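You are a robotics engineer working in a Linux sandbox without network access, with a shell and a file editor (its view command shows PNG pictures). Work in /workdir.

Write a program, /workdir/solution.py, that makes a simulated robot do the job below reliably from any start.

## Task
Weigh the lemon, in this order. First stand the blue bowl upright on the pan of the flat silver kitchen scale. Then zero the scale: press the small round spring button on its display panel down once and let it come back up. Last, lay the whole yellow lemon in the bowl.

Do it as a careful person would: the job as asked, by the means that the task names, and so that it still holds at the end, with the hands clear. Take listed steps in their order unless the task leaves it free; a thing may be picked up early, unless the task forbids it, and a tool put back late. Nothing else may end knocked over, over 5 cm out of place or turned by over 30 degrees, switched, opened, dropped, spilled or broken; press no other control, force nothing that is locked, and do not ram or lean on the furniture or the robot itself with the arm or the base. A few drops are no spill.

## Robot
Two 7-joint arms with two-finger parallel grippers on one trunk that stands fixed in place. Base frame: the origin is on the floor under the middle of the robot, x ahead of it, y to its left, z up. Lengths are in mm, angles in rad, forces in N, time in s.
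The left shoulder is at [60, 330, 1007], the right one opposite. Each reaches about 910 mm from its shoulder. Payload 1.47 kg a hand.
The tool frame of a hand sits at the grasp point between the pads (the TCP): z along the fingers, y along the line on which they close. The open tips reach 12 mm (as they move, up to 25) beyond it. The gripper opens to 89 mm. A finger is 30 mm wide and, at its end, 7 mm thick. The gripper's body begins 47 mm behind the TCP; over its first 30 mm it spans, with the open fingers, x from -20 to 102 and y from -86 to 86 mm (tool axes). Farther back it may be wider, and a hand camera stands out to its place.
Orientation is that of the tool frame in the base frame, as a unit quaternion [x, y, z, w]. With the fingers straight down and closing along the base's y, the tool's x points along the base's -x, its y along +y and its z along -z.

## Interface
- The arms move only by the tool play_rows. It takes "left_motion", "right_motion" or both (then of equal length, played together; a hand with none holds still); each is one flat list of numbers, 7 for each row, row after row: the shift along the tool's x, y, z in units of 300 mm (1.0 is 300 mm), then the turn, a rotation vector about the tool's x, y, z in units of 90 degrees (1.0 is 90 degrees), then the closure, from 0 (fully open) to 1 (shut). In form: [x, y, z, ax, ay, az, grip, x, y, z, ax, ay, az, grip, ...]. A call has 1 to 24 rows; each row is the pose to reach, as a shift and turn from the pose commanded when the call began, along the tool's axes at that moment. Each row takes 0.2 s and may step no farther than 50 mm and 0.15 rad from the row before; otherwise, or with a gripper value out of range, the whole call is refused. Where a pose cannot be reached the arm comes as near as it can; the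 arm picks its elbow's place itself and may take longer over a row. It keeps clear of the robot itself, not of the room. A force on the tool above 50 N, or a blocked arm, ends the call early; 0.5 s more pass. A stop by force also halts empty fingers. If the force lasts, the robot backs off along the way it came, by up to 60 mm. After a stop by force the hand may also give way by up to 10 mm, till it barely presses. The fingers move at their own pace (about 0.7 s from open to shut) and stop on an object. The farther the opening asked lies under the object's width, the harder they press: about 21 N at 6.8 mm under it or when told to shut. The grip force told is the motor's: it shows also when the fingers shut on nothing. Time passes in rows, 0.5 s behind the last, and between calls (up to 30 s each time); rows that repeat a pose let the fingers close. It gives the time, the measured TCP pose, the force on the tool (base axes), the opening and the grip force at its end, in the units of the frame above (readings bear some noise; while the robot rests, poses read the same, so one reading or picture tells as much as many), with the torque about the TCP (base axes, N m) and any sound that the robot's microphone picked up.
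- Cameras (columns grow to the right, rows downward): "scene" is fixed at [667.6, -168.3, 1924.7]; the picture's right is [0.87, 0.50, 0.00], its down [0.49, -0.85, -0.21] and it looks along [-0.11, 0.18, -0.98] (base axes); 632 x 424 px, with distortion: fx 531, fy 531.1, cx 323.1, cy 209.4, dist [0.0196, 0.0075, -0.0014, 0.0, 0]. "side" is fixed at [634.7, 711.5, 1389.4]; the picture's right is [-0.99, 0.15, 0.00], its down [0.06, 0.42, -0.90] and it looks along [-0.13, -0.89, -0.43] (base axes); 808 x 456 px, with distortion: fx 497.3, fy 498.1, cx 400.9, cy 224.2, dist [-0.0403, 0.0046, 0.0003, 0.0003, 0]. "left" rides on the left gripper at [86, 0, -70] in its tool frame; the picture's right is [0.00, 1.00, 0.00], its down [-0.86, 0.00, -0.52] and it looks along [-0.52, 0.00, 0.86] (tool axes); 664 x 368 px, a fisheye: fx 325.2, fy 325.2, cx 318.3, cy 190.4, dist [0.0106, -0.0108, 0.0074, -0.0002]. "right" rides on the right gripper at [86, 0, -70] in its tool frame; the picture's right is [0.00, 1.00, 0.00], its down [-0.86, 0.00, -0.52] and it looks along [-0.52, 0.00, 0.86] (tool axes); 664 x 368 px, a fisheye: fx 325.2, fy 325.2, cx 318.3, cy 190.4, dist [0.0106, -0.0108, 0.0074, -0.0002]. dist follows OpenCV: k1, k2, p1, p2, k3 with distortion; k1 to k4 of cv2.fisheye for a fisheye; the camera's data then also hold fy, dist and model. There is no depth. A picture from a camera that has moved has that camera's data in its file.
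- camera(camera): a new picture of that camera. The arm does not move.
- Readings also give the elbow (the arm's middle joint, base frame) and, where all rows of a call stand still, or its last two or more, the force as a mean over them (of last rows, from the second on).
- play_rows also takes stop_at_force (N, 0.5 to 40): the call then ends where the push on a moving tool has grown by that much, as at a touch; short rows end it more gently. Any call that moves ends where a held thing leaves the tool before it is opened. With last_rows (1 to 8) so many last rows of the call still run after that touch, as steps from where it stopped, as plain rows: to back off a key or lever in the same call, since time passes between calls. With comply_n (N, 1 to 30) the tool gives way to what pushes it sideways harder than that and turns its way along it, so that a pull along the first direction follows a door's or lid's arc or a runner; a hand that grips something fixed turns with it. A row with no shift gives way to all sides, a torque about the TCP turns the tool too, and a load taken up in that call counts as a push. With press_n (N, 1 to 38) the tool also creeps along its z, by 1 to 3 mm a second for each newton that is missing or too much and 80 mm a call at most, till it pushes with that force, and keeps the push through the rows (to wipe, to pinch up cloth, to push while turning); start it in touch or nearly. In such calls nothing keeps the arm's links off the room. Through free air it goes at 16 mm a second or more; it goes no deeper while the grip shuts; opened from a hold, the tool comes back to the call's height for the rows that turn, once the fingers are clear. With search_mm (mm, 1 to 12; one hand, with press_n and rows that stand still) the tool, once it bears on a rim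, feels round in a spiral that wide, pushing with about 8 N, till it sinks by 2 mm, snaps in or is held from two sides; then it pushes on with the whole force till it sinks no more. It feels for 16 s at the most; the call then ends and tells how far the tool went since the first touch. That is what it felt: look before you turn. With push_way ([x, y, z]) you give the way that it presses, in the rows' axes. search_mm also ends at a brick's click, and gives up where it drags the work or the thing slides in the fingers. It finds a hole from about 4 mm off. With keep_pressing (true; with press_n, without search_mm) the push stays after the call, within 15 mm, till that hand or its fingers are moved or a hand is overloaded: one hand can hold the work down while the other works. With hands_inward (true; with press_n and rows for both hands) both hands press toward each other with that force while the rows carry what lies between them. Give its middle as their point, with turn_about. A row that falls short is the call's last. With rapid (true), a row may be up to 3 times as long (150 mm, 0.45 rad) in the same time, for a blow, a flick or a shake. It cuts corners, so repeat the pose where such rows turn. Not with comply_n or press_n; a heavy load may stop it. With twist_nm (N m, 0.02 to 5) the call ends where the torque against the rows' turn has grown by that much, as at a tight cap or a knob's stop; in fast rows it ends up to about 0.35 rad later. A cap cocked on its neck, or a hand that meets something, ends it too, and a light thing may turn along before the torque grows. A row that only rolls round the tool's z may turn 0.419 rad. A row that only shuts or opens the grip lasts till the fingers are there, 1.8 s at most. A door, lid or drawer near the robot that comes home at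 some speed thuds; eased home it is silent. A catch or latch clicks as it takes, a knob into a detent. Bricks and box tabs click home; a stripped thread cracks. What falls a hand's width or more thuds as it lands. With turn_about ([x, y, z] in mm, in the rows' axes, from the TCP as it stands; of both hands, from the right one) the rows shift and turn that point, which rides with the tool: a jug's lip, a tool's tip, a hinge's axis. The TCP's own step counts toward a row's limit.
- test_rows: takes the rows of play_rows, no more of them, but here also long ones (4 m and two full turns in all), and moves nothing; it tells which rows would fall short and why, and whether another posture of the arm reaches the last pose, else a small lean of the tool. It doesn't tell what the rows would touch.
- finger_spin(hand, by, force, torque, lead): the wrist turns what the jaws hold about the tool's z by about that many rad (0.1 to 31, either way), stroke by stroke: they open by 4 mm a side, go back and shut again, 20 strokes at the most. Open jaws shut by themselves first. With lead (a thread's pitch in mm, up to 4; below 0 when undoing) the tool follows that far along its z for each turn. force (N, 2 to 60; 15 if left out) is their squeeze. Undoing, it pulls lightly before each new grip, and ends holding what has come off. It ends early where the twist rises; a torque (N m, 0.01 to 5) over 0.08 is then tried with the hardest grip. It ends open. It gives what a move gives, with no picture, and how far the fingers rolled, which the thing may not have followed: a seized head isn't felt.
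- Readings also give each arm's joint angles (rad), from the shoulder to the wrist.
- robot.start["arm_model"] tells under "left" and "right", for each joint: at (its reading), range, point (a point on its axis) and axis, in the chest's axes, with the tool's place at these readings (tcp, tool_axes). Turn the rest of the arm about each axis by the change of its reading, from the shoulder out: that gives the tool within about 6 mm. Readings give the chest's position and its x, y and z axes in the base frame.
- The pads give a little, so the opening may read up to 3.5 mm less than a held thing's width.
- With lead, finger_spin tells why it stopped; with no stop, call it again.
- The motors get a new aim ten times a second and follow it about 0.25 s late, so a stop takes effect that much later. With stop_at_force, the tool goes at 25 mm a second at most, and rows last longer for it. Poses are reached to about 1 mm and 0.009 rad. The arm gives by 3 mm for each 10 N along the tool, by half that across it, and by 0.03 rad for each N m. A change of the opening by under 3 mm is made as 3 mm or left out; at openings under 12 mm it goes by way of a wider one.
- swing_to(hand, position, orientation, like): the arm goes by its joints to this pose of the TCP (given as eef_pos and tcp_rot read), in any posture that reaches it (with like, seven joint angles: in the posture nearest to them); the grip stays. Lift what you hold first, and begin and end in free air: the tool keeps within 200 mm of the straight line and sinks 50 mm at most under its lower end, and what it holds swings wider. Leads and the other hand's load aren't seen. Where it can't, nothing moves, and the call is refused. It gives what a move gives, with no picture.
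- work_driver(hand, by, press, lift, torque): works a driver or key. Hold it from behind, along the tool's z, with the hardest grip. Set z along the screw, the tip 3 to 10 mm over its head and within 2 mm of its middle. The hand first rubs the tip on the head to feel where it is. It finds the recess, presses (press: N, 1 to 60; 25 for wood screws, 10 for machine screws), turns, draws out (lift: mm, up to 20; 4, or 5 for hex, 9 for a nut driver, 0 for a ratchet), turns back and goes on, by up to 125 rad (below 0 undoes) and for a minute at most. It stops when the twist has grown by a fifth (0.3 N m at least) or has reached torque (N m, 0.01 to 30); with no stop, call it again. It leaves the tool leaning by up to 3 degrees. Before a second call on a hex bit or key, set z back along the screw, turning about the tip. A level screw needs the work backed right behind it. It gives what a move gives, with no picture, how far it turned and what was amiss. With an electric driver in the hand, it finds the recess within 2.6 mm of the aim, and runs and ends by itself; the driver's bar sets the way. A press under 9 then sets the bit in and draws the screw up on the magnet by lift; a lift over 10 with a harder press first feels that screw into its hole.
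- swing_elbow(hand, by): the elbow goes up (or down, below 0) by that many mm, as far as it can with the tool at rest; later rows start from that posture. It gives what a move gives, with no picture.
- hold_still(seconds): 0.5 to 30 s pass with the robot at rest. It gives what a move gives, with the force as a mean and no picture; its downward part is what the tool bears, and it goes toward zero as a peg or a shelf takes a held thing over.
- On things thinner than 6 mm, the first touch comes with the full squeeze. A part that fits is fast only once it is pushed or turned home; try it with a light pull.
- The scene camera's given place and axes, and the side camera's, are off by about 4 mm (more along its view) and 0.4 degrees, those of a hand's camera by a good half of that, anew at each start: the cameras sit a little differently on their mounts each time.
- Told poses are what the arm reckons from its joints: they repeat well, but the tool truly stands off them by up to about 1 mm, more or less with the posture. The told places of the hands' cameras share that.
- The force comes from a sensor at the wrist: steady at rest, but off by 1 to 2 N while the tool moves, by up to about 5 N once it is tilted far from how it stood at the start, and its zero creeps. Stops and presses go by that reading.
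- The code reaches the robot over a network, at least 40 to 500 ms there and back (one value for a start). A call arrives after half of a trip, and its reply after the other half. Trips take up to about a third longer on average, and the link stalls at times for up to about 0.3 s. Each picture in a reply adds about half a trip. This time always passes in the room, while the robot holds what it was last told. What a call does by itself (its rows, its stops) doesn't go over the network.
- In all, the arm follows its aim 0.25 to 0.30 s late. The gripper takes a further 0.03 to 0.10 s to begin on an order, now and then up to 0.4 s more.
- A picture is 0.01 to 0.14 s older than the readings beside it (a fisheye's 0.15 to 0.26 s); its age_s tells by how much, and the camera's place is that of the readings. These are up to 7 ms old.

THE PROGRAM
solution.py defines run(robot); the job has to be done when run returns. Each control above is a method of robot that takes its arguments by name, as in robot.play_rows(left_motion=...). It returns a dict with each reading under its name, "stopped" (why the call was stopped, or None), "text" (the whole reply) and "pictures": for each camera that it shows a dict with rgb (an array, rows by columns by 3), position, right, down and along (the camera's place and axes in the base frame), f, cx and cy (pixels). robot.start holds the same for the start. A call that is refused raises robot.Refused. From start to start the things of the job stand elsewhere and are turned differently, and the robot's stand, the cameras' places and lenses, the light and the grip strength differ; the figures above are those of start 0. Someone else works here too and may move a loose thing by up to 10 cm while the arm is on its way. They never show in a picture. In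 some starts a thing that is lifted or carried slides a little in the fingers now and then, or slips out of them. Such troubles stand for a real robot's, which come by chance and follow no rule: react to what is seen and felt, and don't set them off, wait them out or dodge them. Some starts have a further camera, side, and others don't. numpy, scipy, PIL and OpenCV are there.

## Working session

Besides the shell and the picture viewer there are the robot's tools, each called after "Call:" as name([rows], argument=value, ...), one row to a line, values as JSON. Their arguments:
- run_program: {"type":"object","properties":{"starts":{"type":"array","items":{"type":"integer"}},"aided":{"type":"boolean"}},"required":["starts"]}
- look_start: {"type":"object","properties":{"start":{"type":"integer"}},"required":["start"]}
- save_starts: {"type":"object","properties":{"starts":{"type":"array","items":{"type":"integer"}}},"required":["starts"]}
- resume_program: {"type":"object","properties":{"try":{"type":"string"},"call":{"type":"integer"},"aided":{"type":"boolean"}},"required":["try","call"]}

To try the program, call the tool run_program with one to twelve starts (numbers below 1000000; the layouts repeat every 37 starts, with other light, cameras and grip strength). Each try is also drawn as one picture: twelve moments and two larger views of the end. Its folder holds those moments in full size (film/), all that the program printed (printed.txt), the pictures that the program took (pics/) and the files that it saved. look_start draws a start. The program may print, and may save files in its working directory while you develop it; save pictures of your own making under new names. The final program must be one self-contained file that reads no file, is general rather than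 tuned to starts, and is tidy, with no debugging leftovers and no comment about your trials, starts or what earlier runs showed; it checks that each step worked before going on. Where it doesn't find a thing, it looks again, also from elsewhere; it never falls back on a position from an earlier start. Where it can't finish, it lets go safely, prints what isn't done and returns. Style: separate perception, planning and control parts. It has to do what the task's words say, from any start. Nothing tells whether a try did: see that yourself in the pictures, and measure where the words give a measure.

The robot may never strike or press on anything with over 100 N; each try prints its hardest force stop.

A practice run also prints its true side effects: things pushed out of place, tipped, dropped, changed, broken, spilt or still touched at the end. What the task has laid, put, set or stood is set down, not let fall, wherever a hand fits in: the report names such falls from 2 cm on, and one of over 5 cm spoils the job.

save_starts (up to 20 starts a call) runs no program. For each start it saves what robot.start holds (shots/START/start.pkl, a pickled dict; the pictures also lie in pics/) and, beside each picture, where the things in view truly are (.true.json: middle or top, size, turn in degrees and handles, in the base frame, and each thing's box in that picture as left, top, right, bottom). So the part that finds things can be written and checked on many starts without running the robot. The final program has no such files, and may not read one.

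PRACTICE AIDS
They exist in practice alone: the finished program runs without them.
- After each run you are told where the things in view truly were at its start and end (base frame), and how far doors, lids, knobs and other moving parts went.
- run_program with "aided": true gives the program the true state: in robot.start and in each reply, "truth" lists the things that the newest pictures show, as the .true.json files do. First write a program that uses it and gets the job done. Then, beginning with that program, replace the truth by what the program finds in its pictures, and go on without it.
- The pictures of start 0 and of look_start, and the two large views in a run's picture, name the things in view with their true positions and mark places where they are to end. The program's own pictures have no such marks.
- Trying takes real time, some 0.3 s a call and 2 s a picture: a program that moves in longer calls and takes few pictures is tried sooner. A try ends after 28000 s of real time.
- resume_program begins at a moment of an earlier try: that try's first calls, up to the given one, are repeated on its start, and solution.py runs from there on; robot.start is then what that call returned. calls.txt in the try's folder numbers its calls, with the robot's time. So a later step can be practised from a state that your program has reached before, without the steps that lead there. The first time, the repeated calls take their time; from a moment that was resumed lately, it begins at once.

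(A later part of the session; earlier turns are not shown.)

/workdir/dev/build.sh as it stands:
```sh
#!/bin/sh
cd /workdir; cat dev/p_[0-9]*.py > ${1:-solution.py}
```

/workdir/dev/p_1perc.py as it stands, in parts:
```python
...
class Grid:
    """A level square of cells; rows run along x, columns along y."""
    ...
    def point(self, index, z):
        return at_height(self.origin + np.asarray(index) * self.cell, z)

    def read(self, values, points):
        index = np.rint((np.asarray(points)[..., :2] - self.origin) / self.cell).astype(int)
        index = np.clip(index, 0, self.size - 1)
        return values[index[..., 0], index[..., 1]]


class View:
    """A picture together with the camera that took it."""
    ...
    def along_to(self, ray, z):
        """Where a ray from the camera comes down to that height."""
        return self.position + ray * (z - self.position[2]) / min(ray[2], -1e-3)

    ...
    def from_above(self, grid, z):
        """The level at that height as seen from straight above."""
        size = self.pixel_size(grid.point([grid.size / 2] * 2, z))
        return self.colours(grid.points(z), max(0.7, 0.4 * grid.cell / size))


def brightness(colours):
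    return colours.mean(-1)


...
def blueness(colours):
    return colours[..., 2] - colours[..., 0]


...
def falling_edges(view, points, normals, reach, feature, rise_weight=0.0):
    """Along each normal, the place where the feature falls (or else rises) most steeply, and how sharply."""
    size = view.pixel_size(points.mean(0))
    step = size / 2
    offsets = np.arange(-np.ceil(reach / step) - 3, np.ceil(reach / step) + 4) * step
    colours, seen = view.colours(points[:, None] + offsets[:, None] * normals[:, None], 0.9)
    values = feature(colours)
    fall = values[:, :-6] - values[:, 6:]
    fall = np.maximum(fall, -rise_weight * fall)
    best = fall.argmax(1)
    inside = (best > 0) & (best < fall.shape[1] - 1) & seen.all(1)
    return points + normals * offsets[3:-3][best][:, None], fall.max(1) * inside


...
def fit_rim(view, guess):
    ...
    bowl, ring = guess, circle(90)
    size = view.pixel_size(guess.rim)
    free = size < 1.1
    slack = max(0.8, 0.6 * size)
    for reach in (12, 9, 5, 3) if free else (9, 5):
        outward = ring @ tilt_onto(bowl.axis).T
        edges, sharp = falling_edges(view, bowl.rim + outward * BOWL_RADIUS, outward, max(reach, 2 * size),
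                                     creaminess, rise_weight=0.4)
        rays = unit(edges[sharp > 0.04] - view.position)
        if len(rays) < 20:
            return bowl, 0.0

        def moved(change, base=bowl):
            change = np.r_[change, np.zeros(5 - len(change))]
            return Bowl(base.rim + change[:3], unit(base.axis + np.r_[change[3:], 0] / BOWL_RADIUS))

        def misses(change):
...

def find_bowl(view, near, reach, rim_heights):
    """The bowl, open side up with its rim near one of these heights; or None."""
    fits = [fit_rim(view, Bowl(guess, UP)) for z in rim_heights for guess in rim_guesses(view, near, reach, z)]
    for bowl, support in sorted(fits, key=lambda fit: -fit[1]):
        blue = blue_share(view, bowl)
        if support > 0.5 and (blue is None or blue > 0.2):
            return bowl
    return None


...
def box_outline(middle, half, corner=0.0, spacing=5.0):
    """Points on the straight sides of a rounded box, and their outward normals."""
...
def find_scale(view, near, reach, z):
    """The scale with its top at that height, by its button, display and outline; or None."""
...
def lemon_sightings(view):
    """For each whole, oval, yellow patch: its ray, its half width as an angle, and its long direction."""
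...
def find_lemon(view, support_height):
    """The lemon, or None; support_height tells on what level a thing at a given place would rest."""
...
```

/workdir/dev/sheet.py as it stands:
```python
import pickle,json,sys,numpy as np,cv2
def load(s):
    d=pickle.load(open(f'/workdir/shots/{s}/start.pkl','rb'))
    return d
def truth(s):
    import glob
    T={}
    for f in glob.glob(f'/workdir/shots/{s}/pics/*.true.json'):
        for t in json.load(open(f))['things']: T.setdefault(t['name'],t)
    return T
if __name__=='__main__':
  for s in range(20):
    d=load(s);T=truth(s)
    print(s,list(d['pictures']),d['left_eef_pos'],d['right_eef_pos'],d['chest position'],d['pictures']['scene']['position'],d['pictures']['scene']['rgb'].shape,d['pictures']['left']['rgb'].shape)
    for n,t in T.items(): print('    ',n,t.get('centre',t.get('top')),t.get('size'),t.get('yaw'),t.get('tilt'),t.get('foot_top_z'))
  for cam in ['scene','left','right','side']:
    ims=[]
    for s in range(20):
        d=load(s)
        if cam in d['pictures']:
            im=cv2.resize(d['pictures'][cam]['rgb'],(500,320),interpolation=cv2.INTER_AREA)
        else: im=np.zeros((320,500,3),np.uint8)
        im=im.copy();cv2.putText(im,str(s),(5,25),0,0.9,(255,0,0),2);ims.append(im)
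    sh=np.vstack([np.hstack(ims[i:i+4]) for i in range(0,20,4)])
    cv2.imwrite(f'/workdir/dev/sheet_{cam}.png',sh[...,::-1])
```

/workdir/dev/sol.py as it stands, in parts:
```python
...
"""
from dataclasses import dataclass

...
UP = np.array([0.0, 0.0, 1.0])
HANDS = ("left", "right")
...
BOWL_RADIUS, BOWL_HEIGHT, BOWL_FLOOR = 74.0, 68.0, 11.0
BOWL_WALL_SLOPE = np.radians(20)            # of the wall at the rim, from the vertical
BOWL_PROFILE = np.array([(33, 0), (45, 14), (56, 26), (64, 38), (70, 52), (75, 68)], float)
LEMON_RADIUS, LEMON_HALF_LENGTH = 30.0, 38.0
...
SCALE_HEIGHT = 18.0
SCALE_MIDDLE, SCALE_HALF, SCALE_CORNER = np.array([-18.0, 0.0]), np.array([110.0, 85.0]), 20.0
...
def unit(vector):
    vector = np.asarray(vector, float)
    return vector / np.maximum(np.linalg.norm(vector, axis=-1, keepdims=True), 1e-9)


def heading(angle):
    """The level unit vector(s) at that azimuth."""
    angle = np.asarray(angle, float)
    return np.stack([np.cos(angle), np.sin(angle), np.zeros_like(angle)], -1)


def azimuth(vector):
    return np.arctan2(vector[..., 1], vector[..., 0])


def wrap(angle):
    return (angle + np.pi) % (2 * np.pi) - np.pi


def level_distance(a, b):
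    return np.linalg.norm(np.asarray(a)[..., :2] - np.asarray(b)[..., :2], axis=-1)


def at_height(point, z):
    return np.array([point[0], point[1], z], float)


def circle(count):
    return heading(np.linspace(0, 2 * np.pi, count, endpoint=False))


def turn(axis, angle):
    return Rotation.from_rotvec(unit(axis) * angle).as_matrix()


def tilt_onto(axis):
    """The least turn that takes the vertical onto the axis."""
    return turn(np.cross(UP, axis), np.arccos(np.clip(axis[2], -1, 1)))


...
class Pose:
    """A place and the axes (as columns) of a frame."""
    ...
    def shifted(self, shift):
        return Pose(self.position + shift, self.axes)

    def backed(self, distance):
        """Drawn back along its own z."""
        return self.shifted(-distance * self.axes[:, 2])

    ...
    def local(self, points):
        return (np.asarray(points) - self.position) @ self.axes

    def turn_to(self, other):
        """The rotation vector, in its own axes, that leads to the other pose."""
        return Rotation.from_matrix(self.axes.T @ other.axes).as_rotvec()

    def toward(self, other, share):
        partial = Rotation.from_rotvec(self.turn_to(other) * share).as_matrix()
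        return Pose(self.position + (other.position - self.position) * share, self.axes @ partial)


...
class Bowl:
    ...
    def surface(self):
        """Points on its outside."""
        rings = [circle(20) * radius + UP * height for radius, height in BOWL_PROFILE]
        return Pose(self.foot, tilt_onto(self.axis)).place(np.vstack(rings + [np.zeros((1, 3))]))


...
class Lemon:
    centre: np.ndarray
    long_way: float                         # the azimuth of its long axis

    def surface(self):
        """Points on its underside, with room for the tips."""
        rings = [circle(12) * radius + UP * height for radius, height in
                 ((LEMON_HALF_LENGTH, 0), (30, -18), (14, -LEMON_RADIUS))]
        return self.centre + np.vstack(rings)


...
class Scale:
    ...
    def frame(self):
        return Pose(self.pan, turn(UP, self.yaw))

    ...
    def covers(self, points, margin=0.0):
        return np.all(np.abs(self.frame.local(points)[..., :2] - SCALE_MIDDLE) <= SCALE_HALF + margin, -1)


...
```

View /workdir/dev/z.png

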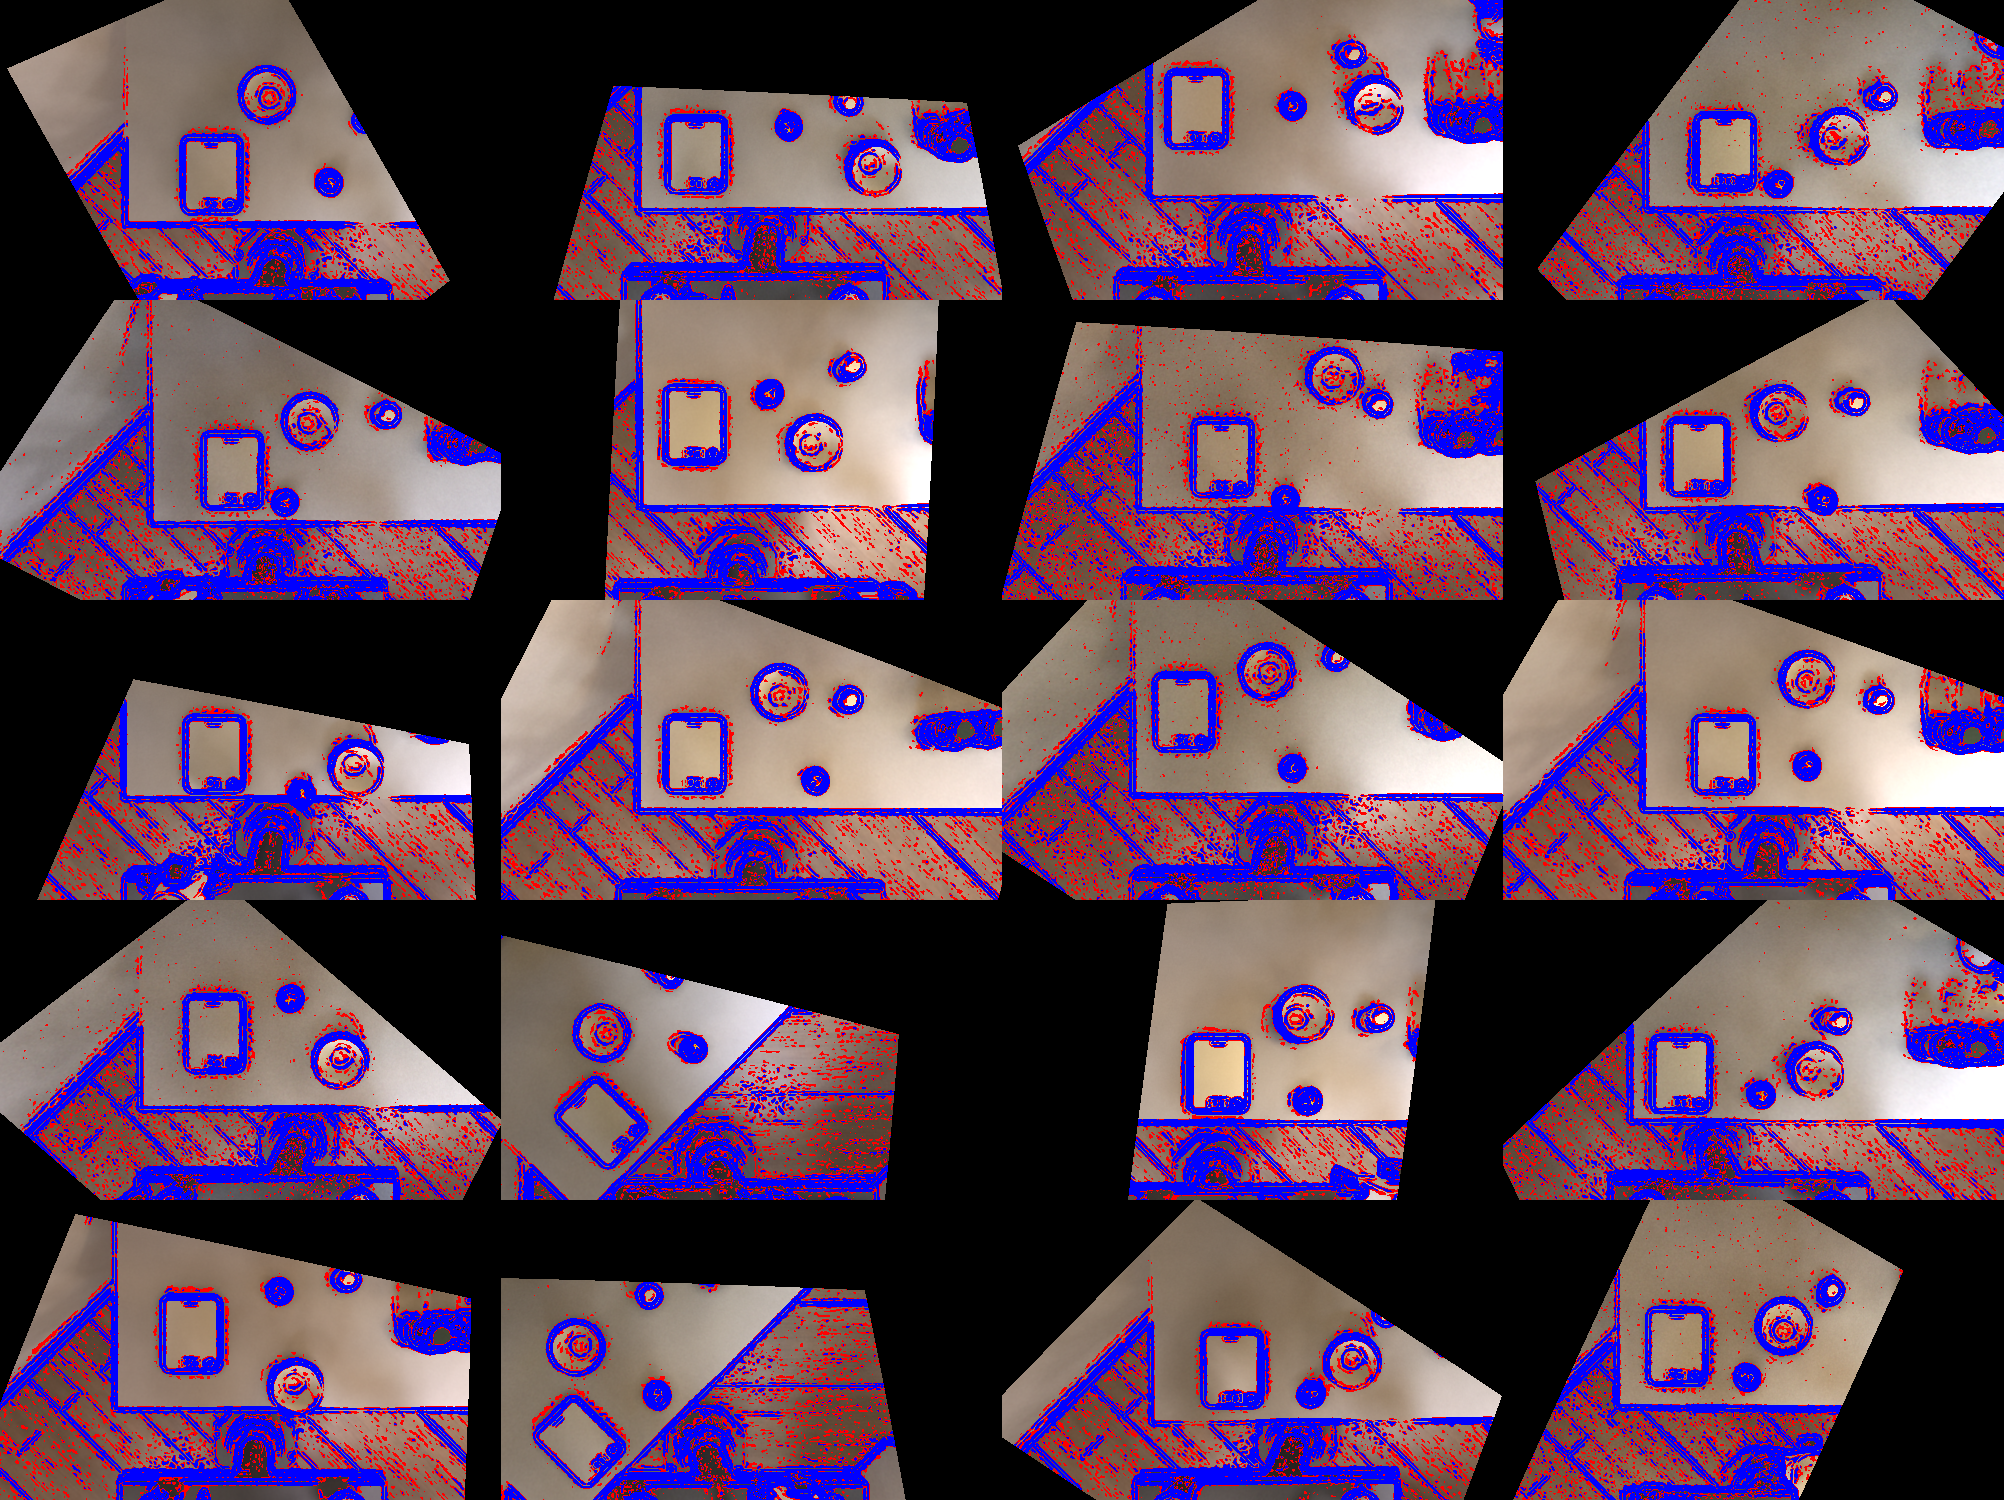

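```bash
cd /workdir; python3 - <<'E'
p='dev/p_0head.py'; s=open(p).read()
s=s.replace('''    long_way: float                         # the azimuth of its long axis

''','''    long_way: float                         # the azimuth of its long axis

    @property
    def foot(self):
        return self.centre - UP * LEMON_RADIUS

''')
open(p,'w').write(s)
p='dev/p_1perc.py'; s=open(p).read()
s=s.replace('''    fall = np.maximum(fall, -rise_weight * fall)
    best = fall.argmax(1)
    inside = (best > 0) & (best < fall.shape[1] - 1) & seen.all(1)
    return points + normals * offsets[3:-3][best][:, None], fall.max(1) * inside
''','''    best = np.maximum(fall, -rise_weight * fall).argmax(1)
    sharp = fall[np.arange(len(best)), best]
    inside = (best > 0) & (best < fall.shape[1] - 1) & seen.all(1)
    return points + normals * offsets[3:-3][best][:, None], (np.abs(sharp) if rise_weight else sharp) * inside
''')
s=s.replace("rays = unit(edges[sharp > 0.04] - view.position)","rays = unit(edges[sharp > 0.05] - view.position)")
s=s.replace('''def find_bowl(view''','''def pale_inside(view, bowl):
    """Whether the rim encloses an even, light surface."""
    disc = np.vstack([circle(24) * radius for radius in (20, 40, 58)])
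    colours, seen = view.colours(Pose(bowl.rim, tilt_onto(bowl.axis)).place(disc)[:, None], 1.5)
    inside = colours[seen]
    usual = np.log(np.median(view.rgb) + 8)
    return len(inside) > 30 and np.mean((brightness(inside) > usual - 0.45) & (blueness(inside) < 0.15)) > 0.7


def find_bowl(view''')
s=s.replace('''        if support > 0.5 and (blue is None or blue > 0.2):''','''        if support > 0.55 and pale_inside(view, bowl) and (blue is None or blue > 0.2):''')
s+='''
# ---- the worktop ----------------------------------------------------------------------

def measure_worktop(views):
    """The worktop's height, from where the cameras' rays to the lemon meet; None if they don't."""
    rays = [[(view.position, ray, width) for ray, width, _ in lemon_sightings(view)] for view in views]
    heights = []
    for first, second in itertools.combinations(rays, 2):
        for (start_a, ray_a, width_a), (start_b, ray_b, width_b) in itertools.product(first, second):
            ranges = np.linalg.lstsq(np.c_[ray_a, -ray_b], start_b - start_a, rcond=None)[0]
            meet_a, meet_b = start_a + ray_a * ranges[0], start_b + ray_b * ranges[1]
            sizes = ranges * np.sin([width_a, width_b]) / LEMON_RADIUS
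            if abs(ray_a @ ray_b) < 0.9 and np.linalg.norm(meet_a - meet_b) < 25 and np.all(np.abs(sizes - 1) < 0.15):
                heights.append((meet_a[2] + meet_b[2]) / 2 - LEMON_RADIUS)
    return float(np.median(heights)) if heights else None


def disc(radius, cell):
    steps = np.arange(-int(radius / cell), int(radius / cell) + 1) * cell
    return (np.hypot(*np.meshgrid(steps, steps)) <= radius + 0.3 * cell).astype(np.uint8)


class World:
    """What is known of the worktop and the things on it."""

    LOW_THING, TALL_THING = 70.0, 200.0     # heights allowed for things that are seen only from above

    def __init__(self, worktop):
        self.worktop = worktop
        self.bowl = self.lemon = self.scale = None
        self.grid = Grid((500, 0), 900, 4.0)
        self.cells = self.grid.points(worktop)
        self.clutter = np.zeros(self.cells.shape[:2], np.float32)
        self.off_top = np.zeros(self.cells.shape[:2], bool)

    def grown(self, values, radius):
        return cv2.dilate(values.astype(np.float32), disc(radius, self.grid.cell))

    def in_bowl(self, point):
        return self.bowl is not None and level_distance(point, self.bowl.rim) < BOWL_RADIUS - 15

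    def support_height(self, point):
        """The level on which a thing at that place rests."""
        if self.in_bowl(point):
            return self.bowl.foot[2] + BOWL_FLOOR
        if self.scale is not None and self.scale.covers(point):
            return self.scale.pan[2]
        return self.worktop

    def outlines(self):
        """Points that span each of the job's things."""
        spans = []
        if self.bowl is not None:
            spans.append(self.bowl.surface())
        if self.lemon is not None:
            spans.append(self.lemon.centre + np.vstack([circle(12) * LEMON_HALF_LENGTH + UP * z for z in (-30, 20)]))
        if self.scale is not None:
            outline = box_outline(SCALE_MIDDLE, SCALE_HALF)[0]
            spans.append(np.vstack([self.scale.place(outline), self.scale.place(outline, -SCALE_HEIGHT)]))
        return spans

    def map_from(self, view):
        """From a picture of the whole scene: where the worktop ends, and what else stands on it."""
        colours, seen = view.from_above(self.grid, self.worktop)
        known = np.zeros(seen.shape, np.uint8)
        for span in self.outlines():
            shadow = np.array([view.along_to(ray, self.worktop) for ray in unit(span - view.position)])
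            index = np.rint((shadow[:, :2] - self.grid.origin) / self.grid.cell).astype(np.int32)
            cv2.fillConvexPoly(known, cv2.convexHull(index[:, ::-1].copy()), 1)
        around = (self.grown(known, 90) > self.grown(known, 40)) & seen
        known = self.grown(known, 20) > 0
        if not around.any():
            return
        smooth = cv2.GaussianBlur(colours, (0, 0), 1.5)
        differs = smooth - np.median(smooth[around], 0)
        edges = np.linalg.norm(cv2.GaussianBlur(colours, (0, 0), 0.75) - smooth, axis=-1) > 0.035
        dark = brightness(differs) < -0.9
        foreign = (edges | dark | (differs[..., 0] - differs[..., 1] > 0.1)) & seen & ~known
        labels, count = ndimage.label(ndimage.binary_closing(foreign, disc(8, self.grid.cell)) | foreign)
        areas = np.bincount(labels.ravel())
        self.off_top = labels == 1 + areas[1:].argmax() if count else foreign
        self.clutter = np.where(seen | known, 0, self.LOW_THING).astype(np.float32)
        for label in np.nonzero(areas * self.grid.cell ** 2 > 200)[0][1:]:
            blob = ndimage.binary_fill_holes(labels == label)
            if not self.off_top[labels == label].any() and (blob & (edges | dark)).sum() > 10:
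                tall = (blob & dark).sum() * self.grid.cell ** 2 > 1500
                self.clutter[blob] = self.TALL_THING if tall else self.LOW_THING

    def heights(self, without=None, open_bowl=False):
        """How high things stand over the worktop, cell by cell."""
        heights = self.clutter.copy()
        if self.scale is not None:
            heights[self.scale.covers(self.cells)] = SCALE_HEIGHT
        if self.lemon is not None and self.lemon is not without:
            top = self.lemon.centre[2] + LEMON_RADIUS + 4 - self.worktop
            heights[level_distance(self.cells, self.lemon.centre) < LEMON_HALF_LENGTH] = top
        if self.bowl is not None and self.bowl is not without:
            radius = level_distance(self.cells, self.bowl.rim)
            wall = np.maximum(np.interp(radius + 4, *BOWL_PROFILE.T), BOWL_FLOOR) if open_bowl else BOWL_HEIGHT
            top = self.bowl.foot[2] + wall + BOWL_RADIUS * np.sin(self.bowl.tilt) - self.worktop
            heights = np.where(radius < BOWL_RADIUS + 4, top, heights)
        if without is not None:
            reach = BOWL_RADIUS if without is self.bowl else LEMON_HALF_LENGTH
            heights[(level_distance(self.cells, without.foot) < reach + 16) & (heights == self.clutter)] = 0
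        return heights

'''
open(p,'w').write(s)
p='dev/p_0head.py'; s=open(p).read()
s=s.replace("from dataclasses import dataclass","import itertools\nfrom dataclasses import dataclass")
open(p,'w').write(s)
E
cat > dev/p_2plan.py <<'E'

# ======================================================================================
# Planning
# ======================================================================================

FULL_OPENING = 89.0
BOWL_OPENING = 44.0                         # of the fingers as they pass over the bowl's wall
LOOK_BACK = 110.0                           # how far before a grasp the hand stops to look
CARRY_GAP = 20.0                            # under a carried thing
TIP_HALF = np.array([15.0, 7.0])            # of the shut fingertips, along the tool's x and y
CAMERA_PLACE = np.array([86.0, 0.0, -70.0])
CAMERA_LEAN = np.radians(31)


def tip_reach(opening):
    """How far the fingertips stand beyond the TCP."""
    return 12 + 12 * np.sqrt(max(0.0, 1 - (opening / FULL_OPENING) ** 2))


def hand_points(opening):
    """Points on the outside of fingers, gripper and camera, in the tool frame."""
    tip, half = tip_reach(opening), opening / 2
    finger = [(half, tip), (half + 7, tip), (half + 8, tip - 17), (half + 14, tip - 22),
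              (half + 20, tip - 45), (half + 42, -55), (half / 2, -47), (0, -47)]
    points = [(x, side * y, z) for y, z in finger for side in (-1, 1) for x in (-15, 0, 15)]
    points += [(x, y, z) for x in (70, 102) for y in (-20, 20) for z in (-47, -90)]
    return np.vstack([points, circle(8) * 50 - UP * 90, circle(8) * 68 - UP * 130])


def tool_axes(along, closing):
    """The tool's axes for fingers that point one way and close along another."""
    z = unit(along)
    y = unit(closing - z * (closing @ z))
    return np.c_[np.cross(y, z), y, z]


def downward(yaw, pitch=0.0, roll=0.0):
    """Fingers down with the tool's x at that azimuth, then leant toward its x and its y."""
    return tool_axes(-UP, -heading(yaw + np.pi / 2)) @ turn((0, 1, 0), pitch) @ turn((1, 0, 0), -roll)


class Kinematics:
    """One arm's joints, with the elbow kept upright."""

    FREE_JOINTS = [0, 1, 3, 4, 5, 6]

    def __init__(self, model, chest):
        self.at = np.array(model["at"])
        self.limits = np.array(model["range"]).T
        self.pivots = chest.place(model["point"])
        self.hinges = unit(np.array(model["axis"]) @ chest.axes.T)
        self.tool = Pose(chest.place(model["tcp"]), chest.axes @ np.array(model["tool_axes"]).T)
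        self.shoulder = self.pivots[1]
        self.full_reach = np.linalg.norm(np.diff(self.pivots[[1, 3, 5]], axis=0), axis=1).sum()

    def forward(self, joints):
        """For rows of joint angles: the tool's places and axes, and the joints' pivots and hinges."""
        axes, shift = np.tile(np.eye(3), (len(joints), 1, 1)), np.zeros((len(joints), 3))
        pivots, hinges = [], []
        for pivot, hinge, change in zip(self.pivots, self.hinges, (joints - self.at).T):
            pivots.append(axes @ pivot + shift)
            hinges.append(axes @ hinge)
            axes = axes @ Rotation.from_rotvec(change[:, None] * hinge).as_matrix()
            shift = pivots[-1] - axes @ pivot
        return axes @ self.tool.position + shift, axes @ self.tool.axes, np.stack(pivots, 1), np.stack(hinges, 1)

    def solve(self, poses):
        """Joint angles for each pose, and how strained the arm is there (inf if out of reach)."""
        goal, goal_axes = np.array([pose.position for pose in poses]), np.array([pose.axes for pose in poses])
        joints = np.tile([0, 0.3, 0, 1.4, 0, 1.2, 0], (len(poses), 1))
        joints[:, 0] = azimuth(goal - self.shoulder) * np.sign(self.hinges[0, 2])
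        _, axes, _, hinges = self.forward(joints)
        wanted_x = np.einsum("nij,ni->nj", axes, goal_axes[:, :, 0])
        joints[:, 6] = azimuth(wanted_x) * np.sign(np.sum(hinges[:, 6] * axes[:, :, 2], 1))
        for _ in range(22):
            place, axes, pivots, hinges = self.forward(joints)
            error = np.c_[(goal - place) / 200, np.cross(axes, goal_axes, axis=1).sum(2) / 2]
            jacobian = np.concatenate([np.cross(hinges, place[:, None] - pivots) / 200, hinges], 2)[:, self.FREE_JOINTS]
            step = np.linalg.solve(jacobian @ jacobian.transpose(0, 2, 1) + 1e-3 * np.eye(6),
                                   jacobian @ error[..., None])[..., 0]
            joints[:, self.FREE_JOINTS] += step / np.maximum(1, np.abs(step).max(1, keepdims=True) / 0.35)
            joints[:, 3] = np.maximum(joints[:, 3], 0.5)
        joints[:, 6] = wrap(joints[:, 6])
        spare = self.full_reach - np.linalg.norm(pivots[:, 5] - self.shoulder, axis=1)
        reached = ((np.abs(error).max(1) < 0.004) & (spare > 7) & (joints[:, 5] > 0.15)
                   & np.all((joints > self.limits[0] + 0.2) & (joints < self.limits[1] - 0.2), 1))
        strain = (1.5 * np.clip(1 - spare / 50, 0, 1) ** 2 + 0.04 * joints[:, 6] ** 2
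                  + 3 * np.maximum(0, joints[:, 3] - 2.3) + 3 * np.maximum(0, 0.5 - joints[:, 5]))
        return joints, np.where(reached, strain, np.inf)


class Room:
    """Rates how near points come to the things on the worktop."""

    PENALTIES = ((0, 6.0), (4, 1.5), (8, 0.7), (14, 0.3), (24, 0.15))

    def __init__(self, world, **which):
        self.world = world
        heights = world.heights(**which)
        self.levels = []
        for margin, penalty in self.PENALTIES:
            grown = world.grown(heights, margin)
            self.levels.append((world.worktop + np.where(grown > 0, grown + margin / 2, 0), penalty))

    def crowding(self, poses, points):
        """For each pose, the cost of the points that ride with it; inf where they reach the worktop."""
        placed = np.array([pose.place(points) for pose in poses])
        spare = placed[..., 2].min(1) - self.world.worktop
        cost = np.where(spare > 4, 0.15 * np.maximum(0, 10 - spare), np.inf)
        for level, penalty in self.levels:
            touching = (placed[..., 2] < self.world.grid.read(level, placed)).sum(1)
            cost += penalty * ((touching > 0) + 0.02 * touching)
        return cost


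@dataclass
class Transfer:
    """How one hand takes a thing and where it lets go of it."""
    hand: str
    grasp: Pose
    release: Pose
    goal: np.ndarray                        # of the thing's foot
    cost: float


def bowl_grasps(bowl):
    """Pinches of the bowl's wall all round its rim, each with a cost."""
    for outward in circle(18) @ tilt_onto(bowl.axis).T:
        down_wall = -outward * np.sin(BOWL_WALL_SLOPE) - bowl.axis * np.cos(BOWL_WALL_SLOPE)
        place = bowl.rim + outward * BOWL_RADIUS + down_wall * 4
        for side, lean in itertools.product((1, -1), np.radians([0, 14, -14, 28, -28])):
            yield Pose(place, tool_axes(down_wall, outward * side) @ turn((0, 1, 0), lean)), 4 * lean ** 2


def lemon_grasps(lemon):
    """Grasps from above, best of all upright and across the lemon's long axis."""
    for yaw, pitch, roll in itertools.product(np.radians(np.arange(0, 360, 15)),
                                              np.radians([0, 12, -12, 24, -24, 34, 44]),
                                              np.radians([0, 9, -9, 17, -17])):
        pose = Pose(lemon.centre, downward(lemon.long_way + yaw, pitch, roll)).backed(4)
        yield pose, 2.5 * np.sin(yaw) ** 2 + 1.5 * pitch ** 2 + 6 * roll ** 2


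def carried_to(grasp, thing, goal, yaw):
    """The hand's pose once the thing stands upright at the goal, turned by yaw."""
    rotation = turn(UP, yaw) @ (tilt_onto(thing.axis).T if isinstance(thing, Bowl) else np.eye(3))
    return Pose(goal + rotation @ (grasp.position - thing.foot), rotation @ grasp.axes)


class Planner:
    def __init__(self, start, world):
        chest = Pose(np.array(start["chest position"]), np.array(start["chest axes"]).T)
        self.arms = {hand: Kinematics(start["arm_model"][hand], chest) for hand in HANDS}
        self.world = world

    def nearer_hand(self, point):
        return min(HANDS, key=lambda hand: level_distance(self.arms[hand].shoulder, point))

    def outward(self, hand, point):
        return azimuth(point - self.arms[hand].shoulder)

    def rate(self, hand, poses, room, opening, rise):
        """Joints and costs of working poses, counting the way in along the fingers and the way up."""
        arm, points = self.arms[hand], hand_points(opening)
        joints, strain = arm.solve(poses)
        for others in ([pose.shifted(UP * rise) for pose in poses], [pose.backed(LOOK_BACK) for pose in poses]):
            strain = np.maximum(strain, arm.solve(others)[1])
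        return joints, strain + room.crowding(poses, np.vstack([points, points - UP * 25, points - UP * 50]))

    # ---- free moves -------------------------------------------------------------------

    def rest_pose(self, hand, joints):
        """Beside the trunk and out of the cameras' way, with the wrist rolled about as it is."""
        arm = self.arms[hand]
        place = at_height(arm.shoulder + (210, 0.3 * arm.shoulder[1], 0), self.world.worktop + 340)
        poses = [Pose(place, downward(yaw)) for yaw in np.radians(np.arange(0, 360, 20))]
        solved, strain = arm.solve(poses)
        return poses[np.argmin(np.abs(solved[:, 6] - joints[6]) + np.where(np.isinf(strain), 9, 0))]

    def look_pose(self, hand, point, height):
        """A pose whose camera looks at the point, from as nearly above it as the arm likes; or None."""
        yaw, offsets = self.outward(hand, point), np.arange(-80, 241, 20)
        poses = []
        for offset in offsets:
            axes = downward(yaw, CAMERA_LEAN + np.arctan2(offset, height))
            poses.append(Pose(point + UP * height - heading(yaw) * offset - axes @ CAMERA_PLACE, axes))
        cost = self.arms[hand].solve(poses)[1] + np.abs(offsets) / 60
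        return poses[cost.argmin()] if np.isfinite(cost.min()) else None

    def above(self, hand, pose):
        """A pose high over this one, from which the arm can swing freely."""
        high = pose.shifted(UP * max(0.0, self.world.worktop + 235 - pose.position[2]))
        poses = [high.shifted(-heading(self.outward(hand, pose.position)) * back) for back in range(0, 160, 20)]
        strain = self.arms[hand].solve(poses)[1]
        return poses[np.argmin(np.minimum(strain, 9) + 0.1 * np.arange(len(poses)))]

    # ---- taking a thing somewhere -----------------------------------------------------

    def transfer(self, thing, goal, present=None):
        """The best way to take the thing to the goal with one hand, or None.

        present, a hand and a grasp that is already under way, is kept unless another is clearly better.
        """
        is_bowl = thing is self.world.bowl
        into_bowl = not is_bowl and self.world.in_bowl(goal)
        opening = BOWL_OPENING if is_bowl else FULL_OPENING
        room = Room(self.world, without=thing, open_bowl=True)
        grasps, costs = zip(*(bowl_grasps(thing) if is_bowl else lemon_grasps(thing)))
        options = []
        for hand in HANDS:
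            joints, cost = self.rate(hand, grasps, room, opening, CARRY_GAP + 10)
            cost = cost + costs
            if present is not None and present[0] == hand:
                cost -= [0.4 * (np.linalg.norm(grasp.turn_to(present[1])) < 0.1) for grasp in grasps]
            best = [i for i in np.argsort(cost)[:60 if is_bowl else 24] if np.isfinite(cost[i])]
            pairs = [(i, release, extra) for i in best
                     for release, extra in self.releases(hand, grasps[i], thing, goal, into_bowl)]
            if not pairs:
                continue
            rise = CARRY_GAP + (BOWL_HEIGHT - BOWL_FLOOR if into_bowl else 5)
            end_joints, end_cost = self.rate(hand, [pair[1] for pair in pairs], room,
                                             BOWL_OPENING if is_bowl else 2 * LEMON_RADIUS + 10, rise)
            for (i, release, extra), end, more in zip(pairs, end_joints, end_cost):
                roll = abs(end[6] - joints[i, 6])
                if np.isfinite(more) and roll < 2.4:
                    options.append(Transfer(hand, grasps[i], release, goal, cost[i] + more + extra + 0.15 * roll))
        for option in sorted(options, key=lambda option: option.cost)[:12]:
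            if self.carry_path(option.hand, option.grasp, option.release, thing):
                return option
        return None

    def releases(self, hand, grasp, thing, goal, into_bowl):
        """Poses in which to let go, with costs. A lemon may lie in the bowl any way up."""
        yaws = np.radians(np.arange(0, 360, 20))
        if not into_bowl:
            return [(carried_to(grasp, thing, goal, yaw), 0.0) for yaw in yaws]
        outward, held = self.outward(hand, goal), grasp.local(thing.centre)
        leans = [(yaw, 0.0) for yaw in yaws]
        leans += itertools.product(np.radians([0, 30, -30]), np.radians([12, 22, 30, 37]))
        leans += itertools.product(np.radians([150, 210]), np.radians([-12, -22]))
        found = []
        for yaw, pitch in leans:
            axes = downward(outward + yaw, pitch)
            found.append((Pose(goal + UP * LEMON_RADIUS - axes @ held, axes), 2 * pitch ** 2))
        return found

    def handover_place(self, thing, goal):
        """A free place on the worktop that both arms reach with ease, not far off the thing's way."""
        world = self.world
        taken = (world.heights(without=thing) > 0) | world.off_top
        room = ndimage.distance_transform_edt(~taken) * world.grid.cell
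        wanted = (BOWL_RADIUS if thing is world.bowl else LEMON_HALF_LENGTH) + 55
        stretch = np.max([level_distance(world.cells, arm.shoulder) for arm in self.arms.values()], 0)
        detour = level_distance(world.cells, thing.foot) + level_distance(world.cells, goal)
        cost = np.maximum(stretch, 640) + 0.4 * detour + 6 * np.maximum(0, wanted - room)
        return world.grid.point(np.unravel_index(cost.argmin(), cost.shape), world.worktop)

    def next_transfer(self, thing, goal, present=None):
        """Straight to the goal, or first to a place from which the other hand can go on."""
        direct = self.transfer(thing, goal, present)
        if direct is not None and direct.cost < 6:
            return direct
        place = self.handover_place(thing, goal)
        relay = self.transfer(thing, place, present) if level_distance(place, thing.foot) > 60 else None
        if direct is not None and (relay is None or direct.cost < relay.cost + 3):
            return direct
        return relay

    def carry_path(self, hand, start, release, thing):
        """Poses from over the start to over the release: low, clear of things, away from edges; or None."""
        world, centre = self.world, start.local(thing.foot)
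        opening = 15 if thing is world.bowl else 2 * LEMON_RADIUS
        first, last = start.place(centre), release.place(centre)
        share = np.linspace(0, 1, 8 + int(level_distance(first, last) / 14))[:, None]
        axes = np.array([start.toward(release, part).axes for part in share[:, 0]])
        body = np.vstack([start.local(thing.surface()), hand_points(opening)]) - centre
        body = body @ axes.transpose(0, 2, 1)
        ceiling = world.worktop + np.maximum(world.grown(world.heights(without=thing), 18), 5) + CARRY_GAP
        edge = world.grown(world.off_top, 60)
        aside = unit(np.cross(UP, last - first))
        tracks = []
        for early, late in itertools.product(np.arange(-320, 321, 64), repeat=2):
            bend = 3 * share * (1 - share) * (early * (1 - share) + late * share)
            track = first + (last - first) * share + aside * bend
            lowest = (world.grid.read(ceiling, track[:, None] + body) - body[..., 2]).max(1)
            track[:, 2] = ndimage.maximum_filter1d(lowest, 3)
            toll = 1 + (track[:, 2] - world.worktop) / 15 + 8 * world.grid.read(edge, track)
            tracks.append((np.sum(level_distance(track[1:], track[:-1]) * toll[1:]) + 6 * track[:, 2].max(), track))
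        for _, track in sorted(tracks, key=lambda pair: pair[0])[:25]:
            path = [Pose(place - turned @ centre, turned) for place, turned in zip(track, axes)]
            joints, strain = self.arms[hand].solve(path)
            if np.isfinite(strain).all() and np.abs(np.diff(joints, axis=0)).max() < 0.6:
                return path
        return None

    # ---- pressing the button ----------------------------------------------------------

    def press_pose(self, button):
        """The hand, and its pose with the lowest part of the shut fingertips on the button; or None."""
        room, options = Room(self.world), []
        points = hand_points(0)
        points = points[points[:, 2] < 5]
        for hand in HANDS:
            outward = self.outward(hand, button)
            ways = [(yaw, 0.0, 0.0) for yaw in np.radians(np.arange(0, 360, 15))]
            for lean in np.radians([8, 16, 24]):
                ways += [(0, lean, 0), (2.7, -lean, 0), (-2.7, -lean, 0), (np.pi / 2, 0, lean), (-np.pi / 2, 0, -lean)]
            poses = []
            for yaw, pitch, roll in ways:
                axes = downward(outward + yaw, pitch, roll)
                touch = np.r_[-np.sign([pitch, roll]) * (TIP_HALF - 2), tip_reach(0)]
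                poses.append(Pose(button - axes @ touch, axes))
            arm = self.arms[hand]
            cost = np.maximum(arm.solve(poses)[1], arm.solve([pose.backed(70) for pose in poses])[1])
            cost += room.crowding([pose.shifted(UP * 4) for pose in poses], points)
            cost += [3 * abs(pitch + roll) for _, pitch, roll in ways]
            away = unit(at_height(button - self.world.bowl.rim, 0))
            cost += [0.4 * (1 - pose.axes[:, 0] @ away) for pose in poses]
            options.append((cost.min(), hand, poses[cost.argmin()]))
        cost, hand, pose = min(options, key=lambda option: option[0])
        return (hand, pose) if np.isfinite(cost) else None

E
dev/build.sh dev/sol.py
cat > dev/t4.py <<'E'
import sys,time; sys.path.insert(0,'dev')
from sheet import *; import sol; from sol import *
np.set_printoptions(precision=0,suppress=True)
def desc(pl,t):
    if t is None: return 'NONE'
    a=pl.arms[t.hand]; j,s=a.solve([t.grasp,t.release]); f=lambda p:'t%d/r%d'%(np.degrees(np.arccos(-p.axes[2,2])),np.degrees(np.arcsin(p.axes[2,1])))
    return f'{t.hand[0]} c={t.cost:.1f} {f(t.grasp)}>{f(t.release)} q7 {j[0,6]:.1f}>{j[1,6]:.1f}'
ims=[]
for s in eval(sys.argv[1]):
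    d=load(s); v=View(d['pictures']['scene']); w=World(915.); near=np.array([600,0,915.]); t0=time.time()
    w.bowl=find_bowl(v,near,600,[983,1001]); w.scale=find_scale(v,near,600,933); w.lemon=find_lemon(v,w.support_height); w.lemon.long_way=np.radians(truth(s)['lemon']['yaw']+66); w.map_from(v)
    im=np.clip(np.exp(v.from_above(w.grid,915)[0]),0,255).astype(np.uint8); im[w.off_top,0]=200; im[w.clutter>0,2]=255; im[w.clutter>100,1]=255
    px=lambda p:tuple(np.rint((p[:2]-w.grid.origin)/4).astype(int)[::-1].tolist())
    pl=Planner(d,w); out=f'{s} wt={measure_worktop([View(p) for p in d["pictures"].values()]) or 0:.0f} '
    for name in ('bowl','lemon'):
        goal=w.scale.pan if name=='bowl' else w.bowl.foot+UP*11
        for k in range(3):
            th=getattr(w,name); t=pl.next_transfer(th,goal); out+=f'| {name[0].upper()} '+desc(pl,t)
            if t is None: break
            path=pl.carry_path(t.hand,t.grasp,t.release,th); c=t.grasp.local(th.foot); tr=[p.place(c) for p in path]
            out+=' h%d '%(max(p[2] for p in tr)-915)
            if name=='lemon': out+='dev%d '%np.degrees(abs(np.arcsin(np.sin(azimuth(t.grasp.axes[:,1])-th.long_way-np.pi/2))))
            for p in tr: cv2.circle(im,px(p),1,(0,255,0) if p[2]<960 else (255,0,0),-1)
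            cv2.line(im,px(t.grasp.position),px(t.grasp.place(CAMERA_PLACE)),(255,255,255),1)
            if name=='bowl': w.bowl=Bowl(t.goal+UP*68,UP)
            else: w.lemon=Lemon(t.goal+UP*30,th.long_way+t.grasp.turn_to(t.release)[2]*-1)
            if level_distance(t.goal,goal)<1: break
        if name=='bowl':
            h,p=pl.press_pose(w.scale.button); out+=f'| P {h[0]} t{np.degrees(np.arccos(-p.axes[2,2])):.0f} '
    print(out,'%.1fs'%(time.time()-t0)); ims.append(cv2.resize(im[150:360,50:400][::-1,::-1],None,fx=1.4,fy=1.4))
while len(ims)%4: ims.append(ims[0]*0)
cv2.imwrite('dev/z.png',np.vstack([np.hstack(ims[i:i+4]) for i in range(0,len(ims),4)])[...,::-1])
E
python3 dev/t4.py "range(20)"
```

```text
0 wt=915 | B r c=0.2 t19/r-20>t20/r-19 q7 1.6>1.6 h38 | P l t0 | L r c=2.6 t0/r0>t12/r0 q7 -0.3>-0.6 h108 dev0  1.7s
1 wt=915 | B r c=0.1 t19/r20>t19/r20 q7 -1.0>-1.1 h38 | P l t0 | L l c=2.8 t34/r0>t12/r0 q7 0.7>-0.0 h111 dev15  1.8s
2 wt=909 | B r c=0.1 t19/r20>t20/r20 q7 -0.6>-0.4 h25 | B l c=0.1 t19/r20>t20/r19 q7 0.8>0.9 h38 | P l t8 | L l c=5.5 t43/r0>t29/r0 q7 0.5>0.0 h109 dev14  2.7s
3 wt=912 | B r c=0.1 t19/r20>t20/r20 q7 -0.8>-0.7 h70 | P l t0 | L l c=1.8 t12/r0>t12/r0 q7 -0.4>0.0 h106 dev0  2.0s
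4 wt=906 | B r c=0.0 t19/r20>t20/r20 q7 -0.3>-0.3 h38 | P l t0 | L l c=2.0 t12/r0>t21/r0 q7 -0.3>0.0 h108 dev0  1.9s
5 wt=905 | B l c=0.2 t19/r20>t20/r19 q7 1.1>0.9 h38 | P l t0 | L l c=3.9 t43/r0>t12/r0 q7 -0.6>-0.0 h113 dev0  1.8s
6 wt=912 | B r c=0.4 t24/r20>t24/r19 q7 -1.2>-0.9 h38 | P l t0 | L l c=1.8 t12/r0>t12/r0 q7 -0.0>-0.6 h106 dev0  1.7s
7 wt=909 | B r c=0.1 t19/r-20>t20/r-19 q7 1.1>1.1 h38 | P l t0 | L l c=1.8 t14/r8>t12/r0 q7 -0.0>0.0 h108 dev1  2.0s
8 wt=918 | B r c=0.1 t19/r20>t19/r20 q7 -0.4>-0.7 h38 | P l t0 | L l c=2.4 t14/r8>t21/r0 q7 -0.4>-0.7 h109 dev1  2.0s
9 wt=914 | B r c=0.2 t19/r20>t20/r19 q7 -1.1>-1.1 h38 | P l t0 | L l c=2.2 t23/r0>t12/r0 q7 0.9>0.6 h108 dev14  1.8s
10 wt=910 | B r c=1.9 t33/r20>t33/r20 q7 -1.1>-0.2 h25 | B l c=0.1 t19/r20>t20/r19 q7 0.8>0.8 h38 | P l t0 | L l c=4.0 t14/r8>t21/r0 q7 0.2>0.0 h109 dev1  2.4s
11 wt=908 | B r c=0.4 t24/r-19>t24/r-19 q7 1.1>1.2 h38 | P l t0 | L l c=2.4 t23/r0>t21/r0 q7 0.9>0.0 h106 dev0  1.8s
12 wt=913 | B r c=0.2 t19/r-20>t20/r-19 q7 1.1>1.4 h38 | P l t0 | L r c=5.0 t34/r0>t37/r0 q7 0.7>-0.0 h106 dev14  1.7s
13 wt=910 | B l c=0.1 t19/r20>t20/r20 q7 0.3>-0.3 h38 | P l t0 | L l c=1.8 t0/r0>t0/r0 q7 -1.2>-0.7 h106 dev0  1.8s
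14 wt=914 | B r c=0.0 t19/r-20>t20/r-19 q7 0.5>0.6 h38 | P l t0 | L l c=1.7 t12/r0>t0/r0 q7 0.6>0.7 h108 dev0  1.9s
15 wt=910 | B l c=0.1 t19/r-20>t20/r-19 q7 -0.5>-0.7 h38 | P l t0 | L l c=1.6 t0/r0>t0/r0 q7 -0.4>-0.3 h106 dev0  2.1s
16 wt=914 | B l c=0.0 t19/r-20>t19/r-20 q7 -0.5>-0.3 h38 | P l t0 | L r c=1.1 t34/r0>t34/r0 q7 -0.3>-1.3 h25 dev0 | L l c=2.2 t8/r-9>t12/r0 q7 -1.5>-0.0 h109 dev0  3.1s
17 wt=911 | B l c=0.1 t19/r-20>t19/r-20 q7 -0.1>0.5 h38 | P l t0 | L l c=1.6 t0/r0>t0/r0 q7 0.4>0.7 h106 dev0  1.7s
18 wt=912 | B r c=0.0 t19/r-20>t19/r-20 q7 0.6>0.5 h38 | P l t0 | L r c=2.0 t0/r0>t12/r0 q7 -1.3>-0.0 h108 dev0  1.7s
19 wt=908 | B l c=0.1 t19/r20>t20/r19 q7 0.9>0.8 h38 | P l t0 | L l c=2.0 t0/r0>t12/r0 q7 1.1>-0.6 h108 dev0  2.0s
```

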